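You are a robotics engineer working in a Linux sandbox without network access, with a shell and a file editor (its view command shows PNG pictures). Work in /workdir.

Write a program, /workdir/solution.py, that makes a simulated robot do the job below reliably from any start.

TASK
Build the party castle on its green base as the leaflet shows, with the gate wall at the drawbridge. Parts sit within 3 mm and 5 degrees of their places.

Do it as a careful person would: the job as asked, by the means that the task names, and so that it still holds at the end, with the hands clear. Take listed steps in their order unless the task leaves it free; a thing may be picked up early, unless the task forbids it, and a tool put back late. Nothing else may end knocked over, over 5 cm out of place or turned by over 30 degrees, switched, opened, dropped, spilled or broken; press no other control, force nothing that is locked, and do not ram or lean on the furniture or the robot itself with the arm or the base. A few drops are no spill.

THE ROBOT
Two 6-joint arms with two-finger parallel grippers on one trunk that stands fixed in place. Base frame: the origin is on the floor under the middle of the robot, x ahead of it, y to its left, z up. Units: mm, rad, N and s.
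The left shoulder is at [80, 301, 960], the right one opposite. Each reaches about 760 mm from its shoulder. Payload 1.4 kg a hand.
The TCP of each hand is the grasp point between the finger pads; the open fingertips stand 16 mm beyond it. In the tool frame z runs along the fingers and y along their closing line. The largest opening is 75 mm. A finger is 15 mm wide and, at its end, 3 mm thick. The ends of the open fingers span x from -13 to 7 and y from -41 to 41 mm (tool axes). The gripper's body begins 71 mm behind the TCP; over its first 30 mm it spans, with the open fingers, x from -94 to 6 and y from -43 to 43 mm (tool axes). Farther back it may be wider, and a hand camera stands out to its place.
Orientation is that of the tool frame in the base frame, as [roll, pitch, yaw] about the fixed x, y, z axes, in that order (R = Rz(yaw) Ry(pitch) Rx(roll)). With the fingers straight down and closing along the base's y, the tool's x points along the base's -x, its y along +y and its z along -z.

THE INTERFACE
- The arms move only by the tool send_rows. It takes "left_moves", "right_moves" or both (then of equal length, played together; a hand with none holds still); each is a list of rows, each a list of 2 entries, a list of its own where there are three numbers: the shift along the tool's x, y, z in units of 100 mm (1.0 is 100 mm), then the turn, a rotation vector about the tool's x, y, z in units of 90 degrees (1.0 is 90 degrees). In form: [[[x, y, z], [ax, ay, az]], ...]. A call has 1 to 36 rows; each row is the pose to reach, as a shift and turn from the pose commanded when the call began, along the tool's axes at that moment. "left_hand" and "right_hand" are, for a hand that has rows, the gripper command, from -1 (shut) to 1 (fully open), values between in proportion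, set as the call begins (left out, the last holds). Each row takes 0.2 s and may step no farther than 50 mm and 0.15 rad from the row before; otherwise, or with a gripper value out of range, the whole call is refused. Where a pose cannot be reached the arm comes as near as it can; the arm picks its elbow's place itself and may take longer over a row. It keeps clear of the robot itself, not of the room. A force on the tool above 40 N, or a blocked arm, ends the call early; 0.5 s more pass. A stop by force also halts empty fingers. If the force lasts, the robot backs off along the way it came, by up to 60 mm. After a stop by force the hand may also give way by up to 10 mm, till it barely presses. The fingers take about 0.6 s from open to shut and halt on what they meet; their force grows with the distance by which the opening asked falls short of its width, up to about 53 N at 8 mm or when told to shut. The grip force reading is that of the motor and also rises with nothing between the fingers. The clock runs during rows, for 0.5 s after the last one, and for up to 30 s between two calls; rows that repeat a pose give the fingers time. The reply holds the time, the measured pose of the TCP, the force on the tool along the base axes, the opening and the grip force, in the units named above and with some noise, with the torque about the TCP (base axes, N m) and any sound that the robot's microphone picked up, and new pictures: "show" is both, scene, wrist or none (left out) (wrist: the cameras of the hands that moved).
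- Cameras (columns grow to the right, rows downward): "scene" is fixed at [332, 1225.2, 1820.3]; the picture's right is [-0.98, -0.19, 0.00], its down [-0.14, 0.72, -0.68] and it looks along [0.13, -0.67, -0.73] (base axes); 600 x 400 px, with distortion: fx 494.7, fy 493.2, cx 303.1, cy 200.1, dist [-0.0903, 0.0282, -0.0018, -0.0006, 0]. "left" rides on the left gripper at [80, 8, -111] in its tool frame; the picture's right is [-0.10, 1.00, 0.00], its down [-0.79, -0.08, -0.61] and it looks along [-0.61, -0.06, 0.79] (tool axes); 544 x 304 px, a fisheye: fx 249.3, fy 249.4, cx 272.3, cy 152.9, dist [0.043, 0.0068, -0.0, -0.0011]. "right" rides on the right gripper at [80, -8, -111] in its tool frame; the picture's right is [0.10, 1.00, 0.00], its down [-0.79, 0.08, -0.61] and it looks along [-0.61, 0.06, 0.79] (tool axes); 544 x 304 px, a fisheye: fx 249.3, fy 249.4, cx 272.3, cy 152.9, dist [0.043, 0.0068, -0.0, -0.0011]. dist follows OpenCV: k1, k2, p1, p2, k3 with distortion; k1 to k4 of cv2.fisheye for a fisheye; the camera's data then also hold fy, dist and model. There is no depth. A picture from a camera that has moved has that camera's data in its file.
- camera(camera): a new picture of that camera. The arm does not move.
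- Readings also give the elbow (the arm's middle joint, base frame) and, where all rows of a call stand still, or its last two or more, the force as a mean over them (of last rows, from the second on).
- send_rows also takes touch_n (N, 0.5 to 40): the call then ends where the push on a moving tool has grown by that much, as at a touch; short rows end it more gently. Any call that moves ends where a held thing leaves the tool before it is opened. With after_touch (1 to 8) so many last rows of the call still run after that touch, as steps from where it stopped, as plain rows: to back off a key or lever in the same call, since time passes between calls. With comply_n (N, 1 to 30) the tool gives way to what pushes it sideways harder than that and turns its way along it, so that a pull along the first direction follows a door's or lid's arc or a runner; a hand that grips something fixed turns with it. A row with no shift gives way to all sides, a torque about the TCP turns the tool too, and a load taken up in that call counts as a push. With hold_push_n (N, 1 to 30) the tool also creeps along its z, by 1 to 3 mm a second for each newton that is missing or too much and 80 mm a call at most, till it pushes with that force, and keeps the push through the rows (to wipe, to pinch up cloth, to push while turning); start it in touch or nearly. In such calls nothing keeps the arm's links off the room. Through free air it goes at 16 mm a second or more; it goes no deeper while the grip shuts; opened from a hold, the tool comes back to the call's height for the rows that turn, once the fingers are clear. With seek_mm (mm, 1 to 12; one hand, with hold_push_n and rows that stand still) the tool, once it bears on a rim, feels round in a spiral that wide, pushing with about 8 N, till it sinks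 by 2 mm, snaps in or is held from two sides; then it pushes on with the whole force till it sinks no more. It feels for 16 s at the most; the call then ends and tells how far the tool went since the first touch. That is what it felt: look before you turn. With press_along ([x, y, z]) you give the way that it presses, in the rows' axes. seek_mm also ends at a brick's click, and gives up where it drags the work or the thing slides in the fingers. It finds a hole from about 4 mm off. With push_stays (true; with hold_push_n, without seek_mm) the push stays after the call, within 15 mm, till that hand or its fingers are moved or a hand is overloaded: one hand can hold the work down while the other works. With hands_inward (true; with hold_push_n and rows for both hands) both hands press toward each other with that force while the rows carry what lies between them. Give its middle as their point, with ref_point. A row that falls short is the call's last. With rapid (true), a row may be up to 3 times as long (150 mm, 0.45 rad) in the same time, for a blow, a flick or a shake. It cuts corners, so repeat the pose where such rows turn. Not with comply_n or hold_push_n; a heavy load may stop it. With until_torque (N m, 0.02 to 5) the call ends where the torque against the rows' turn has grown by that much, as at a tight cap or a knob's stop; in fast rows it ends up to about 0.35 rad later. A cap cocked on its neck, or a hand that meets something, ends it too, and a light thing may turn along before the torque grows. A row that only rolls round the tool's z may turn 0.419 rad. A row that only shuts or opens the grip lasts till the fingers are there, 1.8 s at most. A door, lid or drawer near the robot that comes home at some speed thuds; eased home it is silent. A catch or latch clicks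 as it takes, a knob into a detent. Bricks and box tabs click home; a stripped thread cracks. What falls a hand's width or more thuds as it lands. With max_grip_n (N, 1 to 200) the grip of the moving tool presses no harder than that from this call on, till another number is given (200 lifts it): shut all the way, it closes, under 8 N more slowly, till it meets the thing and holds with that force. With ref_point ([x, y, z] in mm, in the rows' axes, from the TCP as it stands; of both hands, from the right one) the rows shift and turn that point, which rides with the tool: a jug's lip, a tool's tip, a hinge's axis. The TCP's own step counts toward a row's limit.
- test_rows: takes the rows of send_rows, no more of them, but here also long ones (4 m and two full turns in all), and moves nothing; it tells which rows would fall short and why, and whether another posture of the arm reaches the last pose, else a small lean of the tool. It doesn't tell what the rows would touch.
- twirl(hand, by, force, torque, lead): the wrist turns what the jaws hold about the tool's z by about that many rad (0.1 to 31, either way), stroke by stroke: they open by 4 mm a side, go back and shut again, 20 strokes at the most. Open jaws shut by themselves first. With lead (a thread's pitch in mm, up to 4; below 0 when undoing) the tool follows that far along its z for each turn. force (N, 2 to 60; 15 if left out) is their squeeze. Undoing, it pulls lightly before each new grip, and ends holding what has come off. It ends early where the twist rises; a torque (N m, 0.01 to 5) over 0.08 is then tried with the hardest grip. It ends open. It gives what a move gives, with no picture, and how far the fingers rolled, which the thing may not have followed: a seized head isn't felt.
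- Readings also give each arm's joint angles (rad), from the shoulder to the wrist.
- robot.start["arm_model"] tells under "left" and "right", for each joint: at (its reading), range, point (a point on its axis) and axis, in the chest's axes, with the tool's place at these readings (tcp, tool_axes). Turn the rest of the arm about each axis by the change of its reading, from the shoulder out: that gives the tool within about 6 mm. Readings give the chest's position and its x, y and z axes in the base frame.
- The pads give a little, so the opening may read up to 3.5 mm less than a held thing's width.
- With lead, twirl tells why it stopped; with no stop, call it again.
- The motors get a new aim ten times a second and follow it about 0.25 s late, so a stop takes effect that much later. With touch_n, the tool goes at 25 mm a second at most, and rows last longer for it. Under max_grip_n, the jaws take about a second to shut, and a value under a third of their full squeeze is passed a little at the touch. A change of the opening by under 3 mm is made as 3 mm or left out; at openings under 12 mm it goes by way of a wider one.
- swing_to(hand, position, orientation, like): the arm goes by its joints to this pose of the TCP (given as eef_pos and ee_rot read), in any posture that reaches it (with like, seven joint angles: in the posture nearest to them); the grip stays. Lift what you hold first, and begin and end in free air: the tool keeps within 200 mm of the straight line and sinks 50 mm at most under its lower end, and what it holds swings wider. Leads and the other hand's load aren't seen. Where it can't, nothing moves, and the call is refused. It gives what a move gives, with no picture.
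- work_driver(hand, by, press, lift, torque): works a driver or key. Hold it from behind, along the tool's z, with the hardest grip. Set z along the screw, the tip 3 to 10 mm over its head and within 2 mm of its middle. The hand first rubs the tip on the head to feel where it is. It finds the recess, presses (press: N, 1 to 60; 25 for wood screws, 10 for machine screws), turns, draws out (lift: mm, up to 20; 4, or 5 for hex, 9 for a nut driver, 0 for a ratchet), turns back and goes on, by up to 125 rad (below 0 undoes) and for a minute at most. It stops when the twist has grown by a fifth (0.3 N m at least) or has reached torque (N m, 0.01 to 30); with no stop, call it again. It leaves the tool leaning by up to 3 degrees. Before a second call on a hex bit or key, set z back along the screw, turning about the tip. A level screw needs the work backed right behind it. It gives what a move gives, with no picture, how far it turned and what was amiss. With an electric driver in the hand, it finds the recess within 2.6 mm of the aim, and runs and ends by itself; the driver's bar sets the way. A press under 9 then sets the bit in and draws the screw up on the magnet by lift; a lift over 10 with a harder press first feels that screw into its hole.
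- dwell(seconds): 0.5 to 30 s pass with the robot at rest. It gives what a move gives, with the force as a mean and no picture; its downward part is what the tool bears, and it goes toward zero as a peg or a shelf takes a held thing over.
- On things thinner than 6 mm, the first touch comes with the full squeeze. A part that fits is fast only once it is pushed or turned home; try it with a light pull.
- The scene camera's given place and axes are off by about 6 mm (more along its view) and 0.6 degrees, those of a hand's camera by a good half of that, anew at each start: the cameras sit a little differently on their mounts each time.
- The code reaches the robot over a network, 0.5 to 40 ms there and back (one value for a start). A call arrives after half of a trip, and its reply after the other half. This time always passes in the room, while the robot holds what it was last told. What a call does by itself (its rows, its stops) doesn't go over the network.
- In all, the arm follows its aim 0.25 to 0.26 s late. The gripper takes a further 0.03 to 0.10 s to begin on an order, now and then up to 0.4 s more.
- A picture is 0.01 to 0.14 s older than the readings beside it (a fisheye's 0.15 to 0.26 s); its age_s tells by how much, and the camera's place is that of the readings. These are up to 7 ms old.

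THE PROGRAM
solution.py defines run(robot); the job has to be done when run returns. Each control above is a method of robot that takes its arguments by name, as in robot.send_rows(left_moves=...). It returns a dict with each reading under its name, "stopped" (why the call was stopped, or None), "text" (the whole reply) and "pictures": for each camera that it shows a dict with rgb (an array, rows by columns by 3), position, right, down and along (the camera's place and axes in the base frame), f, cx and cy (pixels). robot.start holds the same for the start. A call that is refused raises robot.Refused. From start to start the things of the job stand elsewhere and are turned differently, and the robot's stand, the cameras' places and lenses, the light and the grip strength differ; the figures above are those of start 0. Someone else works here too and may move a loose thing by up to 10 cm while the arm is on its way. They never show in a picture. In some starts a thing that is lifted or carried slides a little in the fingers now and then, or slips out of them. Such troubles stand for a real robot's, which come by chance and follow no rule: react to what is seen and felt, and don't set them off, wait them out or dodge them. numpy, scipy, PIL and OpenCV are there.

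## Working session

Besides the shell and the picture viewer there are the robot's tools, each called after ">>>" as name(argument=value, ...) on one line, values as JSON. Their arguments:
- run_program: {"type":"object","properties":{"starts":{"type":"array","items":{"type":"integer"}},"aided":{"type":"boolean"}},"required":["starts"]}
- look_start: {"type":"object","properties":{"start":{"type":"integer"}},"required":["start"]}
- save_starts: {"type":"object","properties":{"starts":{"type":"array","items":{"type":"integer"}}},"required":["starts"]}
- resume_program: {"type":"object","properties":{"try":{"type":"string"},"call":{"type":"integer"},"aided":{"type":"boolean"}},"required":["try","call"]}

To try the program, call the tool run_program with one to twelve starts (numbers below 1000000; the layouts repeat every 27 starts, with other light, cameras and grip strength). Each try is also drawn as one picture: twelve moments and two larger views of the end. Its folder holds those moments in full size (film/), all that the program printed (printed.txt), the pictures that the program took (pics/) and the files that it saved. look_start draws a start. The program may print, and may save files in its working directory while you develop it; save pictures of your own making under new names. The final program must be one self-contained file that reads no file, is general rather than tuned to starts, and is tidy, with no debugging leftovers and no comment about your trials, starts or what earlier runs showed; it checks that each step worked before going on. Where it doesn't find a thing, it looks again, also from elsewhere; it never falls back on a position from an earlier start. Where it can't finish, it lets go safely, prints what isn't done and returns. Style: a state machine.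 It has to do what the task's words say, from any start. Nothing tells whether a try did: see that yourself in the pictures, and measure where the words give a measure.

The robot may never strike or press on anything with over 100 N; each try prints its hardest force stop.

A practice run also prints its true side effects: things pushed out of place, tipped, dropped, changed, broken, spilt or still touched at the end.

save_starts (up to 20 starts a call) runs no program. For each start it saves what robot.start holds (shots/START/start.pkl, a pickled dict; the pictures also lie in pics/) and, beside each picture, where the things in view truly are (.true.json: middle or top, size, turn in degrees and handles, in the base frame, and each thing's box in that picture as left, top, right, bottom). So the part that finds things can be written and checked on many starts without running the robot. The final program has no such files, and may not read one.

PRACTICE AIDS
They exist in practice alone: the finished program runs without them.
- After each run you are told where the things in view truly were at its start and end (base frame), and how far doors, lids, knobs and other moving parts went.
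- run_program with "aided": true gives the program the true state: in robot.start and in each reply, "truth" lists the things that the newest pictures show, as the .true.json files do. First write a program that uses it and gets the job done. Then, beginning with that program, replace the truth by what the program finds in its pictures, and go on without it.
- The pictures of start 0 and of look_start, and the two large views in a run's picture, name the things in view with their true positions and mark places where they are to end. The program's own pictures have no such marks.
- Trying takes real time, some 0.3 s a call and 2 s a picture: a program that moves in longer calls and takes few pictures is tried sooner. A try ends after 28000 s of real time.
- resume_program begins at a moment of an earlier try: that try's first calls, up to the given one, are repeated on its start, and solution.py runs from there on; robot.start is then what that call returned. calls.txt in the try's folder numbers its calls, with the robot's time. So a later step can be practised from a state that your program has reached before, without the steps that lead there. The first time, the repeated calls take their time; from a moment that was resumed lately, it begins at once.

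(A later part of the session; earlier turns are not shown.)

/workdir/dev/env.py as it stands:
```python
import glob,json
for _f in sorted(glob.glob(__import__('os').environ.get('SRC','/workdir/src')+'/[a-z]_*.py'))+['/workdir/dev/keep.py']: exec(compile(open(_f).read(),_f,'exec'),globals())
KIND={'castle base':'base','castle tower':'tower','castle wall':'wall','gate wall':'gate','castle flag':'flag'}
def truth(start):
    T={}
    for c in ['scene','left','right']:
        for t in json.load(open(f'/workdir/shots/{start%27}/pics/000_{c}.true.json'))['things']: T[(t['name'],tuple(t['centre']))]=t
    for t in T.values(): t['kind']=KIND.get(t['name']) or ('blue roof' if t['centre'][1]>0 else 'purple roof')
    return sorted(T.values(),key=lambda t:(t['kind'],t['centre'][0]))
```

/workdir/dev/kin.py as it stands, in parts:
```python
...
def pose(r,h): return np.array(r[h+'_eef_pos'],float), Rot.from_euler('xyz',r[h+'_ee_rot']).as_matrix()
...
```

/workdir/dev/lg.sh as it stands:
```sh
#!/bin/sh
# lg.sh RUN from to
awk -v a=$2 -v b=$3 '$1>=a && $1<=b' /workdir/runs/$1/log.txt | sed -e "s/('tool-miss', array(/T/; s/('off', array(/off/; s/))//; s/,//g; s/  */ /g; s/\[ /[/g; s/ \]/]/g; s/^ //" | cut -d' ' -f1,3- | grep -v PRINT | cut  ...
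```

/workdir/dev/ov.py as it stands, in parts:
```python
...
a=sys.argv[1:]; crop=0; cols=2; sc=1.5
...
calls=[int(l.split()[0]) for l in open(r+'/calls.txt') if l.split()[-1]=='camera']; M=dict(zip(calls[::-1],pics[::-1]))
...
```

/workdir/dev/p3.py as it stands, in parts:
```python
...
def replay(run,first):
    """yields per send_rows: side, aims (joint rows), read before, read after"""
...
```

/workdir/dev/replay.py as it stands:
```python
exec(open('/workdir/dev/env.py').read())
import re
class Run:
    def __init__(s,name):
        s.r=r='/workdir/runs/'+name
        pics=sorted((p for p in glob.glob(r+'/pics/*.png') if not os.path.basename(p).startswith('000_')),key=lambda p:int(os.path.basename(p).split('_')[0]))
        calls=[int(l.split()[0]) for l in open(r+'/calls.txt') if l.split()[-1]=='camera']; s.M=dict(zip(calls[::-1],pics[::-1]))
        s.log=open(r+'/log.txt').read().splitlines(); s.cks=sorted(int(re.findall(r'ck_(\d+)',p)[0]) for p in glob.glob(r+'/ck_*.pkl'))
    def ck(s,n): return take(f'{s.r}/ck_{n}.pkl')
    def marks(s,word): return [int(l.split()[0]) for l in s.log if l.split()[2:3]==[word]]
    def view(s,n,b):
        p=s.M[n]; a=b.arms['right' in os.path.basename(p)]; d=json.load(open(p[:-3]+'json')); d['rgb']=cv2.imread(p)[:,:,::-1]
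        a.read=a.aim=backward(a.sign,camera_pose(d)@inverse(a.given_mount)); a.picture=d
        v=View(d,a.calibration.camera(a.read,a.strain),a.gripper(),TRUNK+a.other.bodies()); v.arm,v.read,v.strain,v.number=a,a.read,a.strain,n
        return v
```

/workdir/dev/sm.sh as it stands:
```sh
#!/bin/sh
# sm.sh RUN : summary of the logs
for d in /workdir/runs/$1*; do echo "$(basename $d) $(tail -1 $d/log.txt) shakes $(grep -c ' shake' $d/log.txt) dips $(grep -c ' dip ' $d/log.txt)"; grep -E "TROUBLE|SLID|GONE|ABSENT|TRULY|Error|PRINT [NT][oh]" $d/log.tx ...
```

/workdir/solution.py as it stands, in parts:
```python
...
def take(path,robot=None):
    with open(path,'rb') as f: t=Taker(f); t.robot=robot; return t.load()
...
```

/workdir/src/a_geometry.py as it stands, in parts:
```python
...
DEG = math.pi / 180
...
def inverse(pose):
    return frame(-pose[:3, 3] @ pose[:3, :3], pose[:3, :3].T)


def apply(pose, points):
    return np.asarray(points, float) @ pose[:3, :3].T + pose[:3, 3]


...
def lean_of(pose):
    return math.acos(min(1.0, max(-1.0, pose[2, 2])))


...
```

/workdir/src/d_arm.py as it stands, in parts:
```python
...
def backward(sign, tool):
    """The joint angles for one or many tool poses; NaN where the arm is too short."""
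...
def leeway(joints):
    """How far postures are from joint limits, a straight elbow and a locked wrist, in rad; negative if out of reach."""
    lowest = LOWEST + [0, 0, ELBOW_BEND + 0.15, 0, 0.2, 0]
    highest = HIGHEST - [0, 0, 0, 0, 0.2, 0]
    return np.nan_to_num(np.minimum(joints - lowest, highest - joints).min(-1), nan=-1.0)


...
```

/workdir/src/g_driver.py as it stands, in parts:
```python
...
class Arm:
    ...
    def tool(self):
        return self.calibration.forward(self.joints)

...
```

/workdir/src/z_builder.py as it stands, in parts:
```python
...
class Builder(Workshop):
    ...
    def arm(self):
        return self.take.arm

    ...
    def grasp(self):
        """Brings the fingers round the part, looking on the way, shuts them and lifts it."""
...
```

```bash
cd /workdir && dev/sm.sh 034 170 10
```

```text
034_start141  919   1443 END placed 16 troubles 2 cpu 132 shakes 53 dips 16
 435 704 TROUBLE stopped in row 5 (left hand): the held thing left the tool; the commanded pose is now the measured one
 444 718 SLID [ -6. 25.2 -30.5 21.8 5.1 -0.8] 18:18/127:149 5.8 true [-6 -3 0] L23 Y0
 447 723 SLID [-2.1 8.3 -0.4 7.7 2.7 0.9] 16:22/43:144 5.8 true [-7 2 1] L21 Y-0
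 452 729 SLID [-2.2 8.8 2.1 10.2 1.5 -1.2] 23:25/119:132 5.8 true [-5 -2 0] L21 Y1
 614 961 TRULY MOVED tower roof [ 430. -338. 766.]
 721 1133 TROUBLE the back left flag doesn't go in
034_start149  948   1470 END placed 16 troubles 0 cpu 146 shakes 58 dips 17
 633 986 SLID [-2.6 -1.5 4.5 0.4 -1.3 -0.1] 75:86/33:40 53.0 true [ 1 -1 0] L1
 720 1114 SLID [ 6.1 4. -0.9 2.2 -4.3 -0.1] 30:34/83:90 2.4 true [ 0 -2 -1] L5 Y-0
 781 1210 SLID [10. 6.9 1.3 6.1 -8.1 0.8] 38:46/54:77 4.0 true [ 2 -2 0] L9 Y1
 829 1288 SLID [-4.3 -2.9 0.6 -2.1 3.2 -0. ] 0:11/47:75 4.0 true [121 79 -56] L4 Y-0
034_start150  838   1314 END placed 16 troubles 0 cpu 134 shakes 49 dips 17
 116 257 SLID [ 1.2 1.2 -5.5 2.9 1.5 0.2] 179:180 44.2 true [5 0 3] L90 Y1
 297 527 SLID [-0.3 0.2 -5.8 0.1 -2. 0.1] 36:40/112:128 5.3 true [ 5 -1 0] L2 Y-0
 378 647 SLID [-0.1 -1.4 -5. 1.7 0.2 0. ] 42:44/122:135 5.3 true [ 4 -2 -1] L2 Y-0
 622 990 SLID [-0.1 6.5 7.4 3.2 0. 0.7] 55:57/72:76 4.0 true [ 4 -2 -2] L3 Y0
034_start152 1377   2018 END placed 16 troubles 4 cpu 236 shakes 104 dips 47
 259 431 SLID [-1.1 0.6 5.4 -2.4 0.8 -1.1] 50:62 43.7 true [ 6 -9 3] L91 Y15
 309 507 SLID [ 2.9 4.4 4.4 1.4 -1.5 0.7] 172:220 43.7 true [ 5 -8 3] L1 Y-1
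 431 672 TRULY MOVED castle wall [577. 125. 779.]
 451 705 TROUBLE stopped in row 5 (right hand): the held thing left the tool; the commanded pose is now the measured one
 458 722 TRULY MOVED tower roof [ 408. -240. 765.]
 458 722 TRULY MOVED tower roof [ 600. -287. 766.]
 460 722 SLID [ -2.1 -1.4 -28.2 -1.6 1.9 -0.5] 13:36/108:140 6.5 true [-1 -8 0] L8 Y-2
 605 922 ABSENT back left tower 0:0/10:99 [ 0. -0. 0. -0. -0. -0.] true [-2 -8 0] L0 Y-0
 714 1084 SLID [ -0.1 -2.5 -4.5 -11.4 -0.6 0.4] 8:64/30:49 53.0 true [-9 -9 5] L22
 786 1172 SLID [ 0.2 -3.1 -4.3 -12.5 -0.1 0.4] 8:64/27:48 53.0 true [-10 -9 5] L22
034_start153 1123   1711 END placed 16 troubles 4 cpu 172 shakes 70 dips 17
 344 570 GONE [('wall', [446, -190, 771], 'true [-1 2 -2] L0 Y0')]
 421 693 SLID [ -1.1 0.4 -15.7 0.5 0.7 0.6] 39:43/121:133 5.2 true [-1 3 0] L1 Y-0
 809 1216 TROUBLE stopped in row 5 (left hand): the held thing left the tool; the commanded pose is now the measured one
 932 1417 SLID [ 6.6 -0.1 -2.5 1.2 1.4 -0.1] 29:50/57:79 3.8 true [-4 1 0] L1 Y-4
 949 1436 TROUBLE the back right flag is not home
 956 1450 TROUBLE a straight move is out of reach
 973 1472 TROUBLE the fingers stop at 0.0 mm on the flag
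 999 1506 SLID [-7.3 2.8 -8.1 -1.9 -4.2 -0.2] 65:88/75:98 2.1 true [-3 3 -2] L5 Y1
034_start155  851   1327 END placed 16 troubles 0 cpu 139 shakes 45 dips 16
 726 1128 SLID [ 0. 5.6 -0.4 10.7 -0.4 -0.4] 46:51/86:96 3.9 true [-11 144 -59] L4 Y1
034_start156 1025   1552 END placed 16 troubles 1 cpu 160 shakes 81 dips 33
 126 259 SLID [-0.8 0.7 -5.4 -0.4 0.3 -0. ] 212:226/271:272 43.7 true [-6 1 0] L1 Y1
 249 428 SLID [ 5.7 -1.4 -10.8 -0.5 5.2 -0.1] 128:159 46.3 true [-12 1 6] L90 Y-1
 256 443 SLID [-6.5 2.5 -0.4 0.2 0.6 3.4] 81:162/142:183 46.3 true [-6 3 -1] L2 Y4
 351 557 TROUBLE the front right tower doesn't go in
 615 918 SLID [ 0. -1.2 -5.3 0.1 -0. 0.3] 48:48/125:133 5.5 true [-5 0 0] L0 Y-0
 760 1124 TRULY MOVED tower roof [ 623. -260. 757.]
 833 1244 SLID [ 0.1 -4.3 3.3 2.1 -0.4 -1. ] 47:50/78:91 4.2 true [ -67 311 -197] L4 Y1
034_start160  299    495 END placed 3 troubles 9 cpu 47 shakes 15 dips 4
 279 465 SLID [ -0.7 1.5 11.2 -10.9 11.4 -3.1] 31:57 43.8 true [-2 2 16] L91 Y-31
 279 465 TROUBLE the tower can't be set down as it is held
 282 470 TROUBLE the tower can't be set down as it is held
 285 474 TROUBLE the tower can't be set down as it is held
 288 479 TROUBLE the tower can't be set down as it is held
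 291 483 TROUBLE the tower can't be set down as it is held
 293 486 TROUBLE the tower can't be set down as it is held
 295 489 TROUBLE the tower can't be set down as it is held
 297 492 TROUBLE the tower can't be set down as it is held
 299 495 TROUBLE the tower can't be set down as it is held
034_start161  901   1429 END placed 16 troubles 2 cpu 145 shakes 49 dips 16
 103 236 TRULY MOVED castle flag [473. 313. 769.]
 532 844 TROUBLE left hand out of reach, approached as far as the arm can: row 3 (row 3: the arm would meet the robot's body; short by 10.0 mm and 0.0 rad)
 624 976 TROUBLE no free way for the right arm
```

```bash
cd /workdir && dev/lg.sh 034_start160 262 286 200; echo; grep -n -E "flag twist|REACH_FLAG|TURN_FLAG|INSPECT|seen .*flag|CHECK_PLACE" runs/034_start161/log.txt | tail -32 | cut -c1-190
```

```text
263 GRASP
265 confirm tower True [-1.5 0.9 -1.9 0.1 -0. 0.6] 234:310 T[-20.3 -10. 52.9 -0.4 0.2 -0.8] true [-3 -4 2] L90 Y-20
267 confirm tower True [0.5 -0.7 1. -0.3 0.5 -0.1] 237:312/120:163 T[-6.2 -4.4 26.2 0.2 -1.1 -0.2] true [-3 -4 1] L90 Y40
269 confirm tower True [-2.1 0.4 -0.7 -0.1 -0. 0.] 234:308/116:161/55:83 T[9.1 4. 18.2 0.8 -2.2 -0.] true [-1 -4 2] L90 Y27
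275 trim F [-5.7 -2.6 2.2]
276 grip 0 -> 43.8 F [-5.6 -1.4 3.]
278 grip 0 -> 43.8 F [-0.2 -0.3 -2.4]
279 SLID [-0.7 1.5 11.2 -10.9 11.4 -3.1] 31:57 43.8 true [-2 2 16] L91 Y-31
279 CHOOSE
279 SET_DOWN
279 TROUBLE the tower can't be set down as it is held
279 RECOVER
282 CHOOSE
282 SET_DOWN
282 TROUBLE the tower can't be set down as it is held
282 RECOVER
285 CHOOSE
285 SET_DOWN
285 TROUBLE the tower can't be set down as it is held
285 RECOVER

438: 682   1061 REACH_FLAG
439: 687   1073    flag twist 4.4 lean 2.1 72:83 tool-miss [ -5.5 -15.8  54.8  -0.1  -0.5   0.1] touch nan true [-7  6  1] L4 Y1
440: 688   1076 TURN_FLAG
441: 689   1076    flag twist 4.2 lean 2.3 68:84 tool-miss [-0.1 -2.2  3.6 -0.1 -0.3 -0.3] touch 26.4 true [-7  5  0] L4 Y1
445: 693   1083    flag twist 3.3 lean 2.5 73:83 tool-miss [-0.2 -1.6  3.  -0.3 -0.2 -0.3] touch 25.0 true [-7  5  0] L4 Y1
449: 697   1091    flag twist 0.3 lean 2.3 65:74 tool-miss [-0.5 -1.5  2.8 -0.3 -0.2 -0.3] touch 22.2 true [-7  4  0] L4 Y1
484: 745   1168 CHECK_PLACE
516: 787   1226 CHECK_PLACE
559: 838   1297 CHECK_PLACE
562: 840   1297 INSPECT
576: 856   1341    seen back right flag 0:19/84:91/0:0/31:35 [ 1.1 -0.2  0.8  3.3 -0.1  1.5] true [-148    8    0] L4 Y1
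577: 856   1341    seen front right flag 66:81/0:0/73:94/43:46 [-0.7  1.   1.4  3.3  0.2  1.9] true [-7  6  0] L4 Y1
578: 856   1341    seen front left flag 71:88/62:80/58:59/61:87 [ 0.1  0.9  0.7  1.3 -0.2  0.7] true [-9  5  1] L1 Y-0
579: 856   1341    seen back left flag 38:66/48:65/66:90/48:87 [ 0.4  1.2  0.2  2.4 -0.1  5.3] true [-9  7  0] L3 Y1
581: 856   1341 REACH_FLAG
582: 859   1348    flag twist 4.9 lean 2.3 72:84 tool-miss [ -9.1 -21.8  53.7   0.5  -0.5  -0.1] touch nan true [-9  6  0] L3 Y1
583: 860   1350 TURN_FLAG
584: 861   1350    flag twist 5.0 lean 2.9 58:65 tool-miss [ 0.9  0.1  3.8 -0.5  0.2 -0.2] touch 25.1 true [-9  6  0] L3 Y1
588: 865   1358    flag twist -11.6 lean 3.1 63:66 tool-miss [ 0.7  0.8  3.8 -0.6  0.1 -0.1] touch 7.4 true [-9  6  0] L4 Y1
591: 867   1362 REACH_FLAG
592: 872   1372    flag twist -10.6 lean 3.8 86:91 tool-miss [-4.5 10.5 55.4  0.4 -0.2  0.1] touch nan true [-9  7  1] L4 Y-0
593: 873   1375 TURN_FLAG
594: 874   1375    flag twist -9.0 lean 4.2 66:88 tool-miss [-1.  -1.1  0.8 -0.  -0.4 -0.4] touch 32.7 true [-10   7   2] L4 Y-2
598: 878   1382    flag twist 20.6 lean 3.6 46:58 tool-miss [-1.1 -1.7 -0.2 -0.2 -0.2 -0.4] touch -4.0 true [-16   6   1] L3 Y-27
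601: 880   1386 REACH_FLAG
602: 885   1396    flag twist -6.6 lean 3.4 51:68 tool-miss [-10.8 -19.4  52.5   0.1  -0.6  -0. ] touch nan true [-9  6  0] L3 Y-0
604: 885   1396 REACH_FLAG
605: 890   1406    flag twist -6.7 lean 3.7 85:91 tool-miss [-2.6 10.3 54.6  0.3 -0.3  0.2] touch nan true [-10   7   1] L3 Y0
606: 891   1409 TURN_FLAG
607: 892   1409    flag twist 18.1 lean 2.9 43:59 tool-miss [ 0.3  0.1  0.5 -0.2 -0.4  0. ] touch 4.5 true [-16   6   1] L3 Y-24
610: 894   1413 REACH_FLAG
611: 899   1423    flag twist -7.0 lean 4.2 0:91 tool-miss [ -7.1 -22.8  53.7   0.3  -0.4  -0.1] touch nan true [-9  7  1] L3 Y0
```

```bash
cd /workdir && cat src/j_planning.py
```

```text
# ---------------------------------------------------------------- grasps and plans

SNUG = 3.5  # the least clearance of a hand at a grasp unless there is no other way, in mm
BACK_OFF, LIFT, HOVER = 55.0, 34.0, 14.0
FLAG_DEPTH = 21.0

# A way to hold a part: the tool's pose and the point between the pads in the part's frame, the part's width there,
# how much wider the fingers are to open, and how little it is liked.
Grasp = collections.namedtuple("Grasp", "tool pinch width spare cost")


def grasp(pinch, pad, axes, width, spare, cost):
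    return Grasp(frame(pinch, axes) @ frame(np.negative(pad)), np.array(pinch, float), width, spare, cost)


def tower_grasps():
    return [grasp((0, 0, height), (-5, 0, 2), tool_axes(0.0, tilt * DEG), 2 * TOWER_HALF, 26,
                  min(((tilt - 20) / 40) ** 2, 5 + abs(tilt) / 60) + abs(72 - height) / 25)
            for height in (84, 72, 56, 42, 28) for tilt in np.arange(-150, 151, 7.5)]


def wall_grasps(height):
    faces = [grasp((x, 0, height - depth), (-3, 0, 7), tool_axes(0.0, tilt * DEG), WALL_THICK, 26,
                   ((tilt - 20) / 40) ** 2 + abs(x) / 25 + (26 - depth) / 16)
             for depth in (13, 26) for x in (-42, -28, -14, 0, 14, 28, 42) for tilt in np.arange(-60, 91, 7.5)]
    flat = rotation(X * math.pi / 2)
    edges = [grasp((x, 0, height / 2), (6 * np.sign(tilt), 0, 14.5), flat @ tool_axes(0.0, tilt * DEG), height, 13, 8)
             for x in (-30, 30) for tilt in (-30, -15, 0, 15, 30, 45)]
    return faces + edges * (height < FULL_OPENING - 8)


def roof_grasps():
    return [grasp((0, 0, 2.5 + 6 * (abs(math.cos(tilt)) + abs(math.sin(tilt)))), (0, 0, 10), tool_axes(0.0, tilt),
                  2 * ROOF_RADIUS, 21, ((tilt / DEG - 15) / 40) ** 2) for tilt in np.arange(-150, 151, 7.5) * DEG]


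def flag_grasps():
    return [grasp((2, 0, 50), (-2, 0, 7), tool_axes(heading, tilt * DEG), 2 * POLE_RADIUS, 24, ((tilt - 20) / 40) ** 2)
            for heading in (0.0, math.pi) for tilt in np.arange(-45, 91, 7.5)]


def skews(axis, most, step, price):
    """Turns by which the fingers may stand askew to a part, which then turns into line as they shut; with their costs."""
    return [(rotation(axis * sign * angle * DEG), price * (angle / most) ** 1.5 + 0.5, angle * DEG)
            for angle in np.arange(step, most + 1, step) for sign in (-1, 1)]


class Handling:
    """How a kind of part may be gripped and put down, and how exactly it has to be brought to its place."""

    def __init__(self, grasps, symmetry, askew, force, play, levers, rests, regrasp, makeshifts=()):
        """`levers` tell how many mm of the play a rad of lean and a rad of turn use up. `rests` are the leans and turns
        in which it may be set down, and `regrasp` is the cost of that. `makeshifts` are the ways to let it go before
        it is home, each as its lean, its turn, how far it still has to slide, and the cost of that."""
        self.grasps, self.force, self.play, self.rests, self.regrasp = grasps, force, play, rests, regrasp
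        self.weights = np.array([1, 1, 1, levers[0], levers[0], levers[1]])
        self.tools = np.array([each.tool for each in grasps])
        self.pinches = np.array([each.pinch for each in grasps])
        self.costs = np.array([each.cost for each in grasps])
        self.openings = np.array([each.width + each.spare for each in grasps])
        self.releases = np.minimum(self.openings, [each.width + 18 for each in grasps])
        self.symmetries = np.array([turn(Z, k * 2 * math.pi / symmetry) for k in range(symmetry)])
        self.skews = [(np.eye(3), 0.0, 0.0), *askew]
        self.makeshifts = [(0, 0, 0, 0.0), *makeshifts]


WALL_MAKESHIFTS = [(0, 0, short, short / 5) for short in (8, 16, 24, 32)] + [
    (sign * lean, 0, short, 5 + 1.5 * lean) for lean, short in ((3, 40), (6, 62), (9, 72)) for sign in (-1, 1)]
FLAG_MAKESHIFTS = [(sign * lean, 0, 0, 1 + lean / 2) for lean in (3, 6) for sign in (-1, 1)] + [
    (0, sign * angle, 0, 6 + angle / 8) for angle in (20, 40, 60) for sign in (-1, 1)]
TOWER_SKEWS = skews(Z, 24, 12, 3) + skews(X, 30, 10, 4)
TOWER_SKEWS += [(first @ second, 4 + cost + more, max(angle, other)) for first, cost, angle in skews(Z, 24, 12, 3)
                for second, more, other in skews(X, 30, 15, 4)]
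SHORT_GRIPS = [(0, 0.0), (12, 3.0)]  # how far the fingers may stop short on a tower, and the cost of that
UPRIGHT = [(0, yaw) for yaw in range(0, 360, 45)]
ROOF_HANDLING = Handling(roof_grasps(), 24, [], 25, 0.8, (15, 0), UPRIGHT[:1], 12)
HANDLING = {
    "tower": Handling(tower_grasps(), 4, TOWER_SKEWS, 30, 0.55, (14, 22),
                      [(0, yaw) for yaw in (0, 30, 60)] + [(90, yaw) for yaw in range(0, 360, 30)], 12),
    "wall": Handling(wall_grasps(WALL_HEIGHT), 2, skews(X, 28, 4, 14), 25, 0.7, (28, 53), UPRIGHT[:4], 60, WALL_MAKESHIFTS),
    "gate": Handling(wall_grasps(GATE_HEIGHT), 2, skews(X, 28, 4, 14), 25, 0.7, (28, 53), UPRIGHT[:4], 60, WALL_MAKESHIFTS),
    "blue roof": ROOF_HANDLING, "purple roof": ROOF_HANDLING,
    "flag": Handling(flag_grasps(), 1, skews(Z, 56, 8, 5), 20, 0.6, (12, 7), UPRIGHT, np.inf, FLAG_MAKESHIFTS),
}


class Slot:
    """A place in the castle: the part's pose in the base's frame, how far above that it enters its socket,
    grooves or hole, and the places whose parts hold it."""

    def __init__(self, name, kind, pose, depth, supports=()):
        self.name, self.kind, self.pose, self.depth, self.supports = name, kind, pose, depth, supports


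CORNERS = ("front left", "front right", "back right", "back left")
TOWER_TOP = TOWER_HEIGHT - SOCKET_DEPTH
TOWERS = [Slot(f"{name} tower", "tower", standing(x, y, -SOCKET_DEPTH), SOCKET_DEPTH) for name, (x, y) in zip(CORNERS, SOCKETS)]
WALLS = [Slot(name, kind, standing(*np.add(SOCKETS[i - 1], SOCKETS[i]) / 2, 0, (i + 1) % 2 * math.pi / 2), TOWER_TOP,
              (TOWERS[i - 1], TOWERS[i]))
         for i, (name, kind) in enumerate([("left wall", "wall"), ("gate", "gate"), ("right wall", "wall"), ("back wall", "wall")])]
ROOFS = [Slot(f"{name} roof", f"{colour} roof", shifted(tower.pose, Z * TOWER_HEIGHT), PEG_HEIGHT, (tower,))
         for name, tower, colour in zip(CORNERS, TOWERS, ("purple", "blue", "purple", "blue"))]
FLAGS = [Slot(f"{name} flag", "flag", shifted(roof.pose, Z * (ROOF_HEIGHT - FLAG_DEPTH)), FLAG_DEPTH, (roof,))
         for name, roof in zip(CORNERS, ROOFS)]
STEPS = [TOWERS, [WALLS[0], *WALLS[2:]], [WALLS[1]], ROOFS, FLAGS]

# A way to let go of a part: its pose then, the heights above that to come down through, and the cost.
Way = collections.namedtuple("Way", "pose rises cost")


def slot_ways(base, slot):
    for lean, twist, short, cost in HANDLING[slot.kind].makeshifts:
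        mouth = base.pose @ slot.pose @ standing(0, 0, slot.depth, twist * DEG)
        top = slot.depth - short + HOVER
        yield Way(mouth @ turn(X, lean * DEG) @ frame(Z * (short - slot.depth)),
                  np.linspace(top, 0, math.ceil(top / 30), endpoint=False), cost)


def backed_off(tools, distance):
    """Tool poses drawn away from a part, half upward and half back along the fingers."""
    poses = np.array(tools)
    poses[..., :3, 3] += distance * unit(Z - poses[..., :3, 2])
    return poses


def ease(arm, bodies, tools, opening, rises, daring=False):
    """The cost of coming to each tool pose, of leaving it, and of rising from it by the given heights; inf if it can't.
    With `daring`, the last margins are given up."""
    costs, index = np.full(len(tools), np.inf), np.arange(len(tools))
    moves = [lambda poses: poses, lambda poses: backed_off(poses, BACK_OFF), lambda poses: backed_off(poses, 20)]
    moves += [functools.partial(shifted, shift=Z * rise) for rise in rises]
    postures, slack = [], np.full(len(tools), 1.0)
    for move in moves:
        joints = np.full((len(tools), 6), np.nan)
        joints[index] = arm.calibration.backward(move(tools[index]))
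        slack[index] = np.minimum(slack[index], arm.calibration.leeway(joints[index]))
        index = index[slack[index] > (-0.05 if daring else -0.02)]
        postures.append(joints)
    space, room = Space(arm, bodies + arm.other.bodies(arm.other.parked), opening), np.full(len(tools), 12.0)
    for joints in postures:
        if len(index):
            room[index] = np.minimum(room[index], space.clearance(joints[index], 12.0))
            index = index[room[index] >= (-2.0 if daring else 1.0)]
    costs[index] = (4 * ((12 - room) / 8.5) ** 2 + 10 * np.maximum(0, SNUG - room)
                    + 3 * np.maximum(0, 1 - slack / 0.3) ** 2 + 800 * np.maximum(0, -slack))[index]
    return costs


class Options:
    """For each arm and each grasp of a part, the cheapest way found to have the hand there."""

    def __init__(self, handling):
        self.handling = handling
        self.costs = np.full((2, len(handling.grasps)), np.inf)
        self.details = {}

    def offer(self, arms, bodies, pose, tools, openings, rises, cost, skew=0.0):
        """Tries tool poses, given in the part's frame, and keeps those that are cheaper than what is known."""
        poses = pose @ self.handling.symmetries
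        for (side, arm), opening in itertools.product(enumerate(arms), np.unique(openings)):
            grasps = np.flatnonzero((openings == opening) & (self.costs[side] > cost))
            if len(grasps):
                tried = (poses[:, None] @ tools[grasps]).reshape(-1, 4, 4)
                costs = cost + ease(arm, bodies, tried, opening, rises).reshape(len(poses), -1)
                for index, best, least in zip(grasps, costs.argmin(0), costs.min(0)):
                    if least < self.costs[side, index]:
                        self.costs[side, index] = least
                        self.details[side, index] = Take(arm, self.handling.grasps[index], poses[best], tools[index],
                                                         opening, max(rises), skew)


# How a part is taken: `pose` is the one of its equivalent poses that `tool` is given in.
Take = collections.namedtuple("Take", "arm grasp pose tool opening lift skew")


def pick_options(arms, bodies, part, lift):
    """The ways to take a part where it is."""
    handling = HANDLING[part.kind]
    options = Options(handling)
    for (short, price), (twist, cost, angle) in itertools.product(SHORT_GRIPS[:1 + (part.kind == "tower")], handling.skews):
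        tools = handling.tools @ frame(-Z * short)
        tools[:, :3, :3] = twist @ tools[:, :3, :3]
        tools[:, :3, 3] = handling.pinches + (tools[:, :3, 3] - handling.pinches) @ twist.T
        openings = np.minimum(handling.openings + 6 * round(9 * math.sin(angle)), FULL_OPENING)
        options.offer(arms, bodies + [part], part.pose, tools, openings, [lift], cost + price, angle)
    return options


def put_options(arms, bodies, kind, ways):
    """The ways to let go of a part; where it then rests freely, they are also ways to take it up again."""
    handling = HANDLING[kind]
    options = Options(handling)
    for way in ways:
        options.offer(arms, bodies, way.pose, handling.tools, handling.releases, way.rises, way.cost)
    return options


def cheapest(first, second):
    """The cost of the best grasp that suits both, and how it is taken."""
    total = first.costs + second.costs + 2 * first.handling.costs
    return total.min(), first.details.get(np.unravel_index(total.argmin(), total.shape))


def best_way(arm, bodies, ways):
    """The best way to let go of what an arm holds, with the one of the equivalent poses that suits it; or None."""
    handling, ways = HANDLING[arm.load.kind], list(ways)
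    poses = np.array([way.pose for way in ways])[:, None] @ handling.symmetries
    costs = np.array([way.cost + ease(arm, bodies, own @ inverse(arm.hold), arm.release, way.rises, daring=True)
                      for way, own in zip(ways, poses)])
    way, symmetry = np.unravel_index(costs.argmin(), costs.shape)
    return ways[way]._replace(pose=poses[way, symmetry]) if np.isfinite(costs.min()) else None


FLAG_SKIN = np.vstack([solid.skin(1.5)[0] for solid in SHAPES["flag"].solids])


def flag_offsets(tools, pose, twist):
    """How far each point of a flag lies from the middle of the fingers, toward the one that would turn it back by `twist`,
    for each tool pose; NaN for points that the pads would pass by."""
    x, y, z = np.moveaxis((apply(pose, FLAG_SKIN) - tools[:, None, :3, 3]) @ tools[:, :3, :3], -1, 0)
    sides = np.sign(twist * tools[:, :3, 1] @ pose[:3, 1])
    return np.where((z < 16) & (x < 6) & (x > -6 - 0.88 * (16 - z)), sides[:, None] * y, np.nan)


def touching(tool, pose, twist):
    """The opening at which a finger meets a flag."""
    return 2 * np.fmax.reduce(flag_offsets(tool[None], pose, twist)[0])


def way_to_turn(arms, bodies, flag, twist):
    """The best place for a hand to turn a flag back by `twist` with one finger, while the other stays clear; or None."""
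    goal = flag.pose @ turn(Z, -twist)
    tools = np.array([goal @ frame((radius, 0, FLAG_HEIGHT - PENNANT_HEIGHT / 2), tool_axes(heading * DEG, tilt * DEG)) @ frame(-Z * 7)
                      for radius in (20, 26) for tilt in range(-45, 91, 15) for skew in range(-60, 61, 10)
                      for heading in (skew, skew + 180)])
    offsets = flag_offsets(tools, goal, twist)
    front, back = np.fmax.reduce(offsets, 1), np.fmin.reduce(offsets, 1)
    levers = np.where(offsets > front[:, None] - 1.5, FLAG_SKIN[:, 0], np.inf).min(1)
    squareness = tools[:, :3, 1] @ goal[:3, 1]
    tools[:, :3, 3] += (np.sign(twist * squareness) * ((front + back) / 2 - 8))[:, None] * tools[:, :3, 1]
    start = np.fmax.reduce(flag_offsets(tools, flag.pose, twist), 1)
    usable = (levers > 10) & (start < FULL_OPENING / 2 - 5)
    tools, costs = tools[usable], (80 / levers + 3 / squareness ** 2 + 2 * tools[:, 2, 2])[usable]
    costs = np.array([costs + ease(arm, bodies + [flag], tools, FULL_OPENING, []) + ease(arm, bodies, tools, 18, []) for arm in arms])
    if not np.isfinite(costs).any():
        return None
    side, best = np.unravel_index(costs.argmin(), costs.shape)
    return Take(arms[side], None, goal, inverse(goal) @ tools[best], FULL_OPENING, 0.0, 0.0)


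def ranked_jobs(now, later):
    """Pairs of a slot and a part, best first, from their costs at present and once the other slots are filled."""
    slots, parts = (list(dict.fromkeys(pair[k] for pair in now)) for k in (0, 1))

    def total(pair):
        others = [slot for slot in slots if slot is not pair[0]]
        spare = [part for part in parts if part is not pair[1]] + [None] * (len(slots) - len(parts))
        return 1.05 * now[pair] + min(sum(later.get(other, 1000) for other in zip(others, order))
                                      for order in itertools.permutations(spare))

    return sorted(now, key=total)


def rough_cost(pick, put):
    """The cost of taking a part to a slot, with a guess at that of setting it down on the way, or of changing hands."""
    picks, puts = np.minimum(pick.costs.min(1), 60), np.minimum(put.costs.min(1), 60)
    return min(cheapest(pick, put)[0], 2.5 * min(pick.handling.regrasp, 100) + min((picks + puts).min(), 25 + picks.min() + puts.min()))


def squared(hold, grasp):
    """A part's pose in the tool frame once the fingers have turned it into line and pushed it to their middle."""
    pinch, normal = apply(hold, grasp.pinch), hold[:3, :3] @ grasp.tool[:3, 1]
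    twist = unit(cross(normal, Y)) * math.acos(min(1.0, normal[1]))
    return frame(pinch * [1, 0, 1], rotation(twist) @ hold[:3, :3]) @ frame(-grasp.pinch)


def nearest_like(pose, kind, other):
    """Of the poses in which a part looks the same, the one nearest to another."""
    return min(pose @ HANDLING[kind].symmetries, key=lambda each: norm(difference(each, other)[3:]))
```

```bash
cd /workdir && cat src/d_arm.py | sed -n 1,75p; cat src/e_calibration.py | sed -n 1,50p; sed -n 262,280p runs/034_start160/calls.txt | cut -c1-200
```

```text
# ---------------------------------------------------------------- the arms' build

SIDES = {"left": 1, "right": -1}
SHOULDER_OUT, UPPER_ARM, FOREARM, ELBOW_BEND, WRIST_DROP = 20.0, 264.0, math.hypot(245, 60), math.atan2(60, 245), 74.0
WRIST_TO_TCP, MOTOR_OUT = np.array([44.0, 0.0, 166.3]), 68.0
LOWEST = np.array([-2.583, -1.536, 0.035, -1.536, 0.035, -2.059])
HIGHEST = np.array([3.019, 2.059, 3.054, 1.536, 3.107, 2.059])
DOWN = np.diag([-1.0, 1.0, -1.0])
FULL_OPENING = 75.0


def turns(axis, angles):
    """Rotation matrices about a base axis (0, 1 or 2), one for each angle."""
    i, j = (axis + 1) % 3, (axis + 2) % 3
    matrices = np.zeros(np.shape(angles) + (3, 3))
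    matrices[..., axis, axis] = 1
    matrices[..., i, i] = matrices[..., j, j] = np.cos(angles)
    matrices[..., j, i] = np.sin(angles)
    matrices[..., i, j] = -np.sin(angles)
    return matrices


def tool_axes(heading, tilt):
    """Fingers leaning out from straight down by `tilt`, toward `heading`."""
    return turns(2, heading) @ turns(1, -np.asarray(tilt)) @ DOWN


def hub(sign):
    return np.array([60.0, 300.0 * sign, 960.0])


def links(sign, joints):
    """The tool's pose and the places of shoulder, elbow, wrist pitch, wrist roll and its motor, for one or many postures."""
    q = np.moveaxis(np.asarray(joints, float), -1, 0)
    swing = turns(2, -sign * q[0])
    pitched = swing @ turns(1, q[1] + q[2] + q[3] - math.pi)
    shoulder = hub(sign) + SHOULDER_OUT * swing[..., 0]
    elbow = shoulder + UPPER_ARM * (swing @ turns(1, q[1]))[..., 2]
    pitch = elbow + FOREARM * (swing @ turns(1, q[1] + q[2] - ELBOW_BEND))[..., 2]
    roll = pitch - WRIST_DROP * pitched[..., 2]
    tool = np.zeros(q.shape[1:] + (4, 4))
    tool[..., :3, :3] = pitched @ turns(0, sign * (q[4] - math.pi / 2)) @ turns(2, sign * q[5]) @ DOWN
    tool[..., :3, 3] = roll + tool[..., :3, :3] @ WRIST_TO_TCP
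    tool[..., 3, 3] = 1
    return tool, np.stack([shoulder, elbow, pitch, roll, roll + MOTOR_OUT * pitched[..., 0]], -2)


def forward(sign, joints):
    return links(sign, joints)[0]


def backward(sign, tool):
    """The joint angles for one or many tool poses; NaN where the arm is too short."""
    axes = tool[..., :3, :3]
    roll = tool[..., :3, 3] - axes @ WRIST_TO_TCP - hub(sign)
    swing = np.arctan2(roll[..., 1], roll[..., 0])
    local = turns(2, -swing) @ axes @ DOWN
    pitch = np.arctan2(local[..., 0, 2], local[..., 2, 2])
    out = np.hypot(roll[..., 0], roll[..., 1]) - SHOULDER_OUT + WRIST_DROP * np.sin(pitch)
    up = roll[..., 2] + WRIST_DROP * np.cos(pitch)
    cosine = (out * out + up * up - UPPER_ARM ** 2 - FOREARM ** 2) / (2 * UPPER_ARM * FOREARM)
    bend = np.where(abs(cosine) < 1, np.arccos(np.clip(cosine, -1, 1)), np.nan)
    shoulder = np.arctan2(out, up) - np.arctan2(FOREARM * np.sin(bend), UPPER_ARM + FOREARM * np.cos(bend))
    elbow = bend + ELBOW_BEND
    return np.stack([-sign * swing, shoulder, elbow, pitch + math.pi - shoulder - elbow,
                     sign * np.arcsin(np.clip(-local[..., 1, 2], -1, 1)) + math.pi / 2,
                     sign * np.arctan2(local[..., 1, 0], local[..., 1, 1])], -1)


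def leeway(joints):
    """How far postures are from joint limits, a straight elbow and a locked wrist, in rad; negative if out of reach."""
    lowest = LOWEST + [0, 0, ELBOW_BEND + 0.15, 0, 0.2, 0]
    highest = HIGHEST - [0, 0, 0, 0, 0.2, 0]


# ---------------------------------------------------------------- calibration

TABLE = 730.0
BASE_TOP = TABLE + BASE_HEIGHT
PLAY = np.array([3.2, 0, 0, 0, 0.7, 0.6]) * 1e-3  # backlash of the joints that carry no weight
GIVE = np.array([0, 0.085, 0.06, 0.06, 0.06, 0.06])  # share of a motor's strain that its gear takes up
SAG = np.array([0, 1.15, 0, 9.0, 11.0, 0]) * 1e-3  # rad for each N m


class Calibration:
    """How an arm's true joint angles differ from its readings, and where its camera sits on the hand."""

    # How large each error is likely to be: joint offsets, sag, the hand's seat on the arm, the arm's on the trunk.
    SPREAD = np.array([0.012, 0.01, 0.01, 0.05, 0.04, 0.04] + [4e-4, 1e-3, 3e-3, 3e-3]
                      + [1.0, 1.2, 1.2, 0.003, 0.008, 0.008] + [12, 5, 3, 0.003, 0.015, 0.002])

    def __init__(self, sign, mount):
        self.sign, self.mount = sign, mount
        self.set(np.zeros(len(self.SPREAD)))

    def set(self, values):
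        self.values = values
        self.offsets, self.sag = values[:6], SAG + np.concatenate([[0], values[6:10], [0]])
        self.seat = nudge(np.eye(4), values[10:16])
        self.root = nudge(frame(hub(self.sign)), values[16:]) @ frame(-hub(self.sign))

    def forward(self, joints):
        return self.root @ forward(self.sign, joints) @ self.seat

    def backward(self, tool):
        return backward(self.sign, inverse(self.root) @ tool @ inverse(self.seat))

    def leeway(self, joints):
        """How far the motors' aims would be from their limits, in rad."""
        return leeway(joints - self.offsets) - 0.03

    def bias(self, joints):
        return self.offsets + self.sag * weight_torques(self.sign, joints)

    def true_joints(self, read, strain):
        """`strain` is how far each motor's aim lies beyond its reading."""
        return read + self.bias(read) - PLAY * np.tanh(strain / 0.004) - GIVE * strain

    def camera(self, read, strain):
        return self.forward(self.true_joints(read, strain)) @ self.mount


Fix = collections.namedtuple("Fix", "calibration read strain from_base root_weight")
262 440.6 s swing_to
263 442.0 s send_rows
264 448.5 s send_rows
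265 448.6 s camera
266 450.4 s send_rows
267 450.4 s camera
268 452.4 s send_rows
269 452.4 s camera
270 453.6 s send_rows
271 454.7 s send_rows
272 455.8 s send_rows
273 457.0 s send_rows
274 458.1 s send_rows
275 459.2 s send_rows
276 462.4 s send_rows
277 464.1 s send_rows
278 465.2 s send_rows
279 465.2 s camera
280 467.1 s send_rows
```

```bash
cd /workdir && cat > dev/t53.py <<'E'
exec(open('/workdir/dev/replay.py').read())
R=Run(sys.argv[1]); calls=list(map(int,sys.argv[2:]))
b=R.ck(max(c for c in R.cks if c<=calls[0]))
for n in calls:
    v=R.view(n,b); a=v.arm
    print(n,a.side,np.round(a.read,3),np.round(a.joints,3),a.tool[:3,3].round(1),'leeway',a.calibration.leeway(a.joints).round(3))
b=R.ck(min(c for c in R.cks if c>=calls[-1])); k=b.take; T=k.pose@k.tool
print('goal',T[:3,3].round(1),np.round(b.arm.calibration.backward(T),3),b.arm.calibration.leeway(b.arm.calibration.backward(T)),k.grasp.pinch,k.skew/DEG)
print(np.round(b.arm.aim,3),np.round(b.arm.read,3))
E
python3 dev/t53.py 034_start160 265 267 269 279; python3 dev/ov.py 034_start160 265 267 269 279 -s 1 -n 2
```

```text
265 left [-0.32  1.18  0.88  0.29  1.75  0.41] [-0.32  1.19  0.88  0.26  1.75  0.43] [672.6 522.2 808.8] leeway 0.421
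267 left [-0.32  1.31  0.72  0.3   1.76  0.42] [-0.32  1.33  0.72  0.27  1.76  0.44] [686.8 527.6 782.3] leeway 0.262
269 left [-0.33  1.46  0.46  0.39  1.76  0.42] [-0.33  1.48  0.46  0.35  1.76  0.43] [699.3 538.  772.9] leeway 0.003
279 left [-0.33  1.39  0.54  0.43  1.76  0.42] [-0.33  1.41  0.54  0.4   1.76  0.43] [687.9 533.8 784.5] leeway 0.079
goal [695.7 532.6 757.5] [-0.33  1.5   0.47  0.35  1.76  0.43] 0.01337365424336337 [ 0.  0. 28.] 14.999999999999998
[-0.33  1.39  0.47  0.46  1.77  0.42] [-0.33  1.41  0.5   0.45  1.77  0.42]
```

View /workdir/viz/a.png

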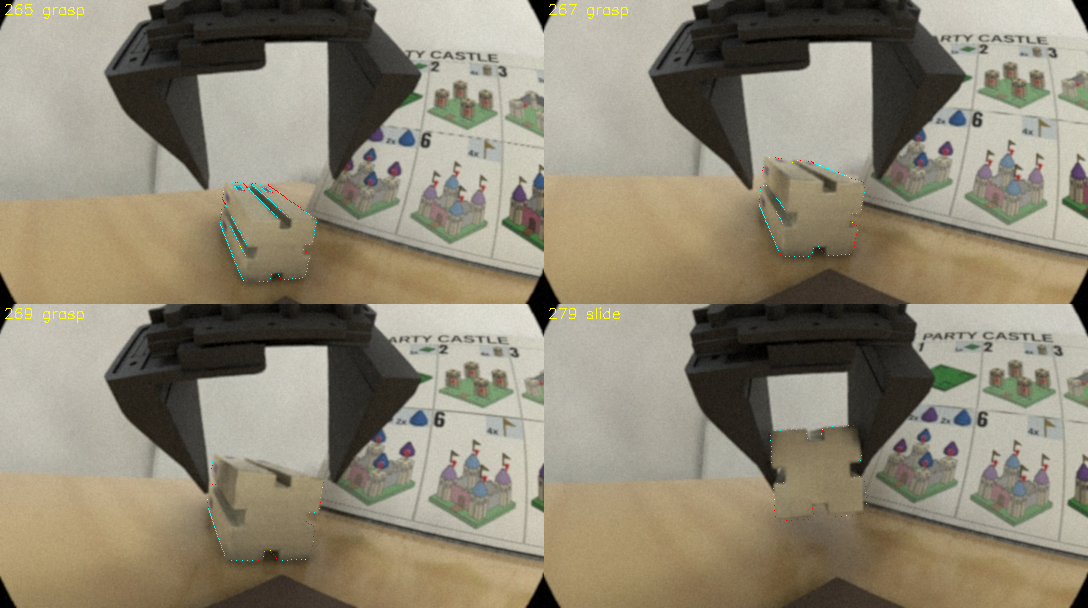

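```bash
cd /workdir && python3 - <<'E'
exec(open('/workdir/dev/replay.py').read())
R=Run('034_start160'); b=R.ck(279); a=b.arm
for n,h in(('first',a.first_hold),('now',a.hold),('plan',inverse(b.take.tool))):
    p=a.tool@h; print(n,apply(p,b.part.shape.centre).round(1),p[:3,3].round(1),lean_of(p)/DEG,apply(inverse(h),np.zeros(3)).round(1))
print(b.take.pose[:3,3],apply(b.take.pose,b.part.shape.centre),b.take.lift,b.rest)
E
dev/lg.sh 034_start160 255 263 250
```

```text
first [716.6 557.5 769.2] [676.9 519.3 769.9] 90.76529350621662 [-12.7   0.   18.5]
now [716.2 555.2 765.5] [676.2 520.8 781.1] 106.49039595280155 [-6.4  0.6 17.1]
plan [713.2 565.8 775.7] [684.9 518.6 776.8] 91.12977058497465 [-5.5  4.7 15. ]
[691.86 517.35 752.  ] [720.71 564.18 752.  ] 34.0 [[  0.  -0.   1. 400.]
 [  1.   0.  -0. 345.]
 [  0.   1.   0. 761.]
 [  0.   0.   0.   1.]]
256 castle base 121:159/154:192 [0.3 0.2 0.] part 182:211/205:210 cam 0.9 1.9 off [-0.6 -0.3 0.6 -0.3 0.2 0.] true [-3 -3 -1] L0 Y-0
257 grip 62.0 -> 61.8 F [0.1 0. 1.]
258 CHECK_PLACE
260 castle base 90:126/156:191 [0.2 0.2 0.1] part 212:224/273:280 cam 1.8 1.6 off [-0.5 0.1 0.6 -0.1 0.4 -0.2] true [-3 -3 -1] L0 Y-0
260 CHOOSE
260 -> front right tower [720 564 752] left pinch [0. 0. 28.] tilt 49 in part 135 skew 15 open 75.0 rest (array([400 345 761] dtype=int32) 90) cpu 2
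260 APPROACH
263 GRASP
```

```bash
cd /workdir && grep -l "left the tool\|slipped out\|not held as" runs/*/log.txt | while read f; do grep -n "left the tool\|slipped out\|not held as" $f | while IFS=: read n rest; do echo "$(echo $f | cut -d/ -f2) | $(head -$n $f | grep -- '->' | grep -v grip | tail -1 | sed 's/  */ /g' | cut -c1-60) | $(head -$n $f | grep -E '^ *[0-9]+ +[0-9]+ [A-Z_]+$' | tail -1| sed 's/  */ /g') | $(echo $rest | cut -c1-60) | next: $(tail -n +$n $f | grep -E '^ *[0-9]+ +[0-9]+ [A-Z_]+$' | head -4 | awk '{printf $3" "}')"; done; done | cut -c1-260; ls runs | wc -l; grep -l "END placed 1[0-6]" runs/*/log.txt | wc -l
```

```text
023_start13 |  98 183 -> front left tower [467 300 794] left pinch [ 0. 0. |  208 348 CARRY | 211 356 TROUBLE stopped in row 6 (left hand): the held thing | next: 
023_start13 |  98 183 -> front left tower [467 300 794] left pinch [ 0. 0. |  208 348 CARRY | 211 356 PRINT carry: stopped in row 6 (left hand): the held  | next: 
026_start2 |  602 956 -> front left roof [ 222 -204 762] left pinch [ 0.  |  607 970 GRASP | 617 983 TROUBLE stopped in row 6 (left hand): the held thing | next: RECOVER TAKE_STOCK CHOOSE APPROACH 
026_start2 |  602 956 -> front left roof [ 222 -204 762] left pinch [ 0.  |  607 970 GRASP | 617 983 PRINT grasp: stopped in row 6 (left hand): the held  | next: RECOVER TAKE_STOCK CHOOSE APPROACH 
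034_start141 |  416 675 -> left wall [ 399 -201 770] left pinch [ 0. 0. 36. |  421 686 GRASP | 435 704 TROUBLE stopped in row 5 (left hand): the held thing | next: RECOVER CHOOSE CARRY POST_OBSERVER 
034_start141 |  416 675 -> left wall [ 399 -201 770] left pinch [ 0. 0. 36. |  421 686 GRASP | 435 704 PRINT grasp: stopped in row 5 (left hand): the held  | next: RECOVER CHOOSE CARRY POST_OBSERVER 
034_start152 |  432 672 -> right wall [621 -91 770] right pinch [14. 0. 36. |  437 687 GRASP | 451 705 TROUBLE stopped in row 5 (right hand): the held thin | next: RECOVER CHOOSE CARRY POST_OBSERVER 
034_start152 |  432 672 -> right wall [621 -91 770] right pinch [14. 0. 36. |  437 687 GRASP | 451 705 PRINT grasp: stopped in row 5 (right hand): the held | next: RECOVER CHOOSE CARRY POST_OBSERVER 
034_start153 |  796 1194 -> back right flag [492 270 770] left pinch [ 2. 0 |  801 1206 GRASP | 809 1216 TROUBLE stopped in row 5 (left hand): the held thin | next: RECOVER CHOOSE INSPECT CHOOSE 
034_start153 |  796 1194 -> back right flag [492 270 770] left pinch [ 2. 0 |  801 1206 GRASP | 809 1216 PRINT grasp: stopped in row 5 (left hand): the held | next: RECOVER CHOOSE INSPECT CHOOSE 
75
21
```

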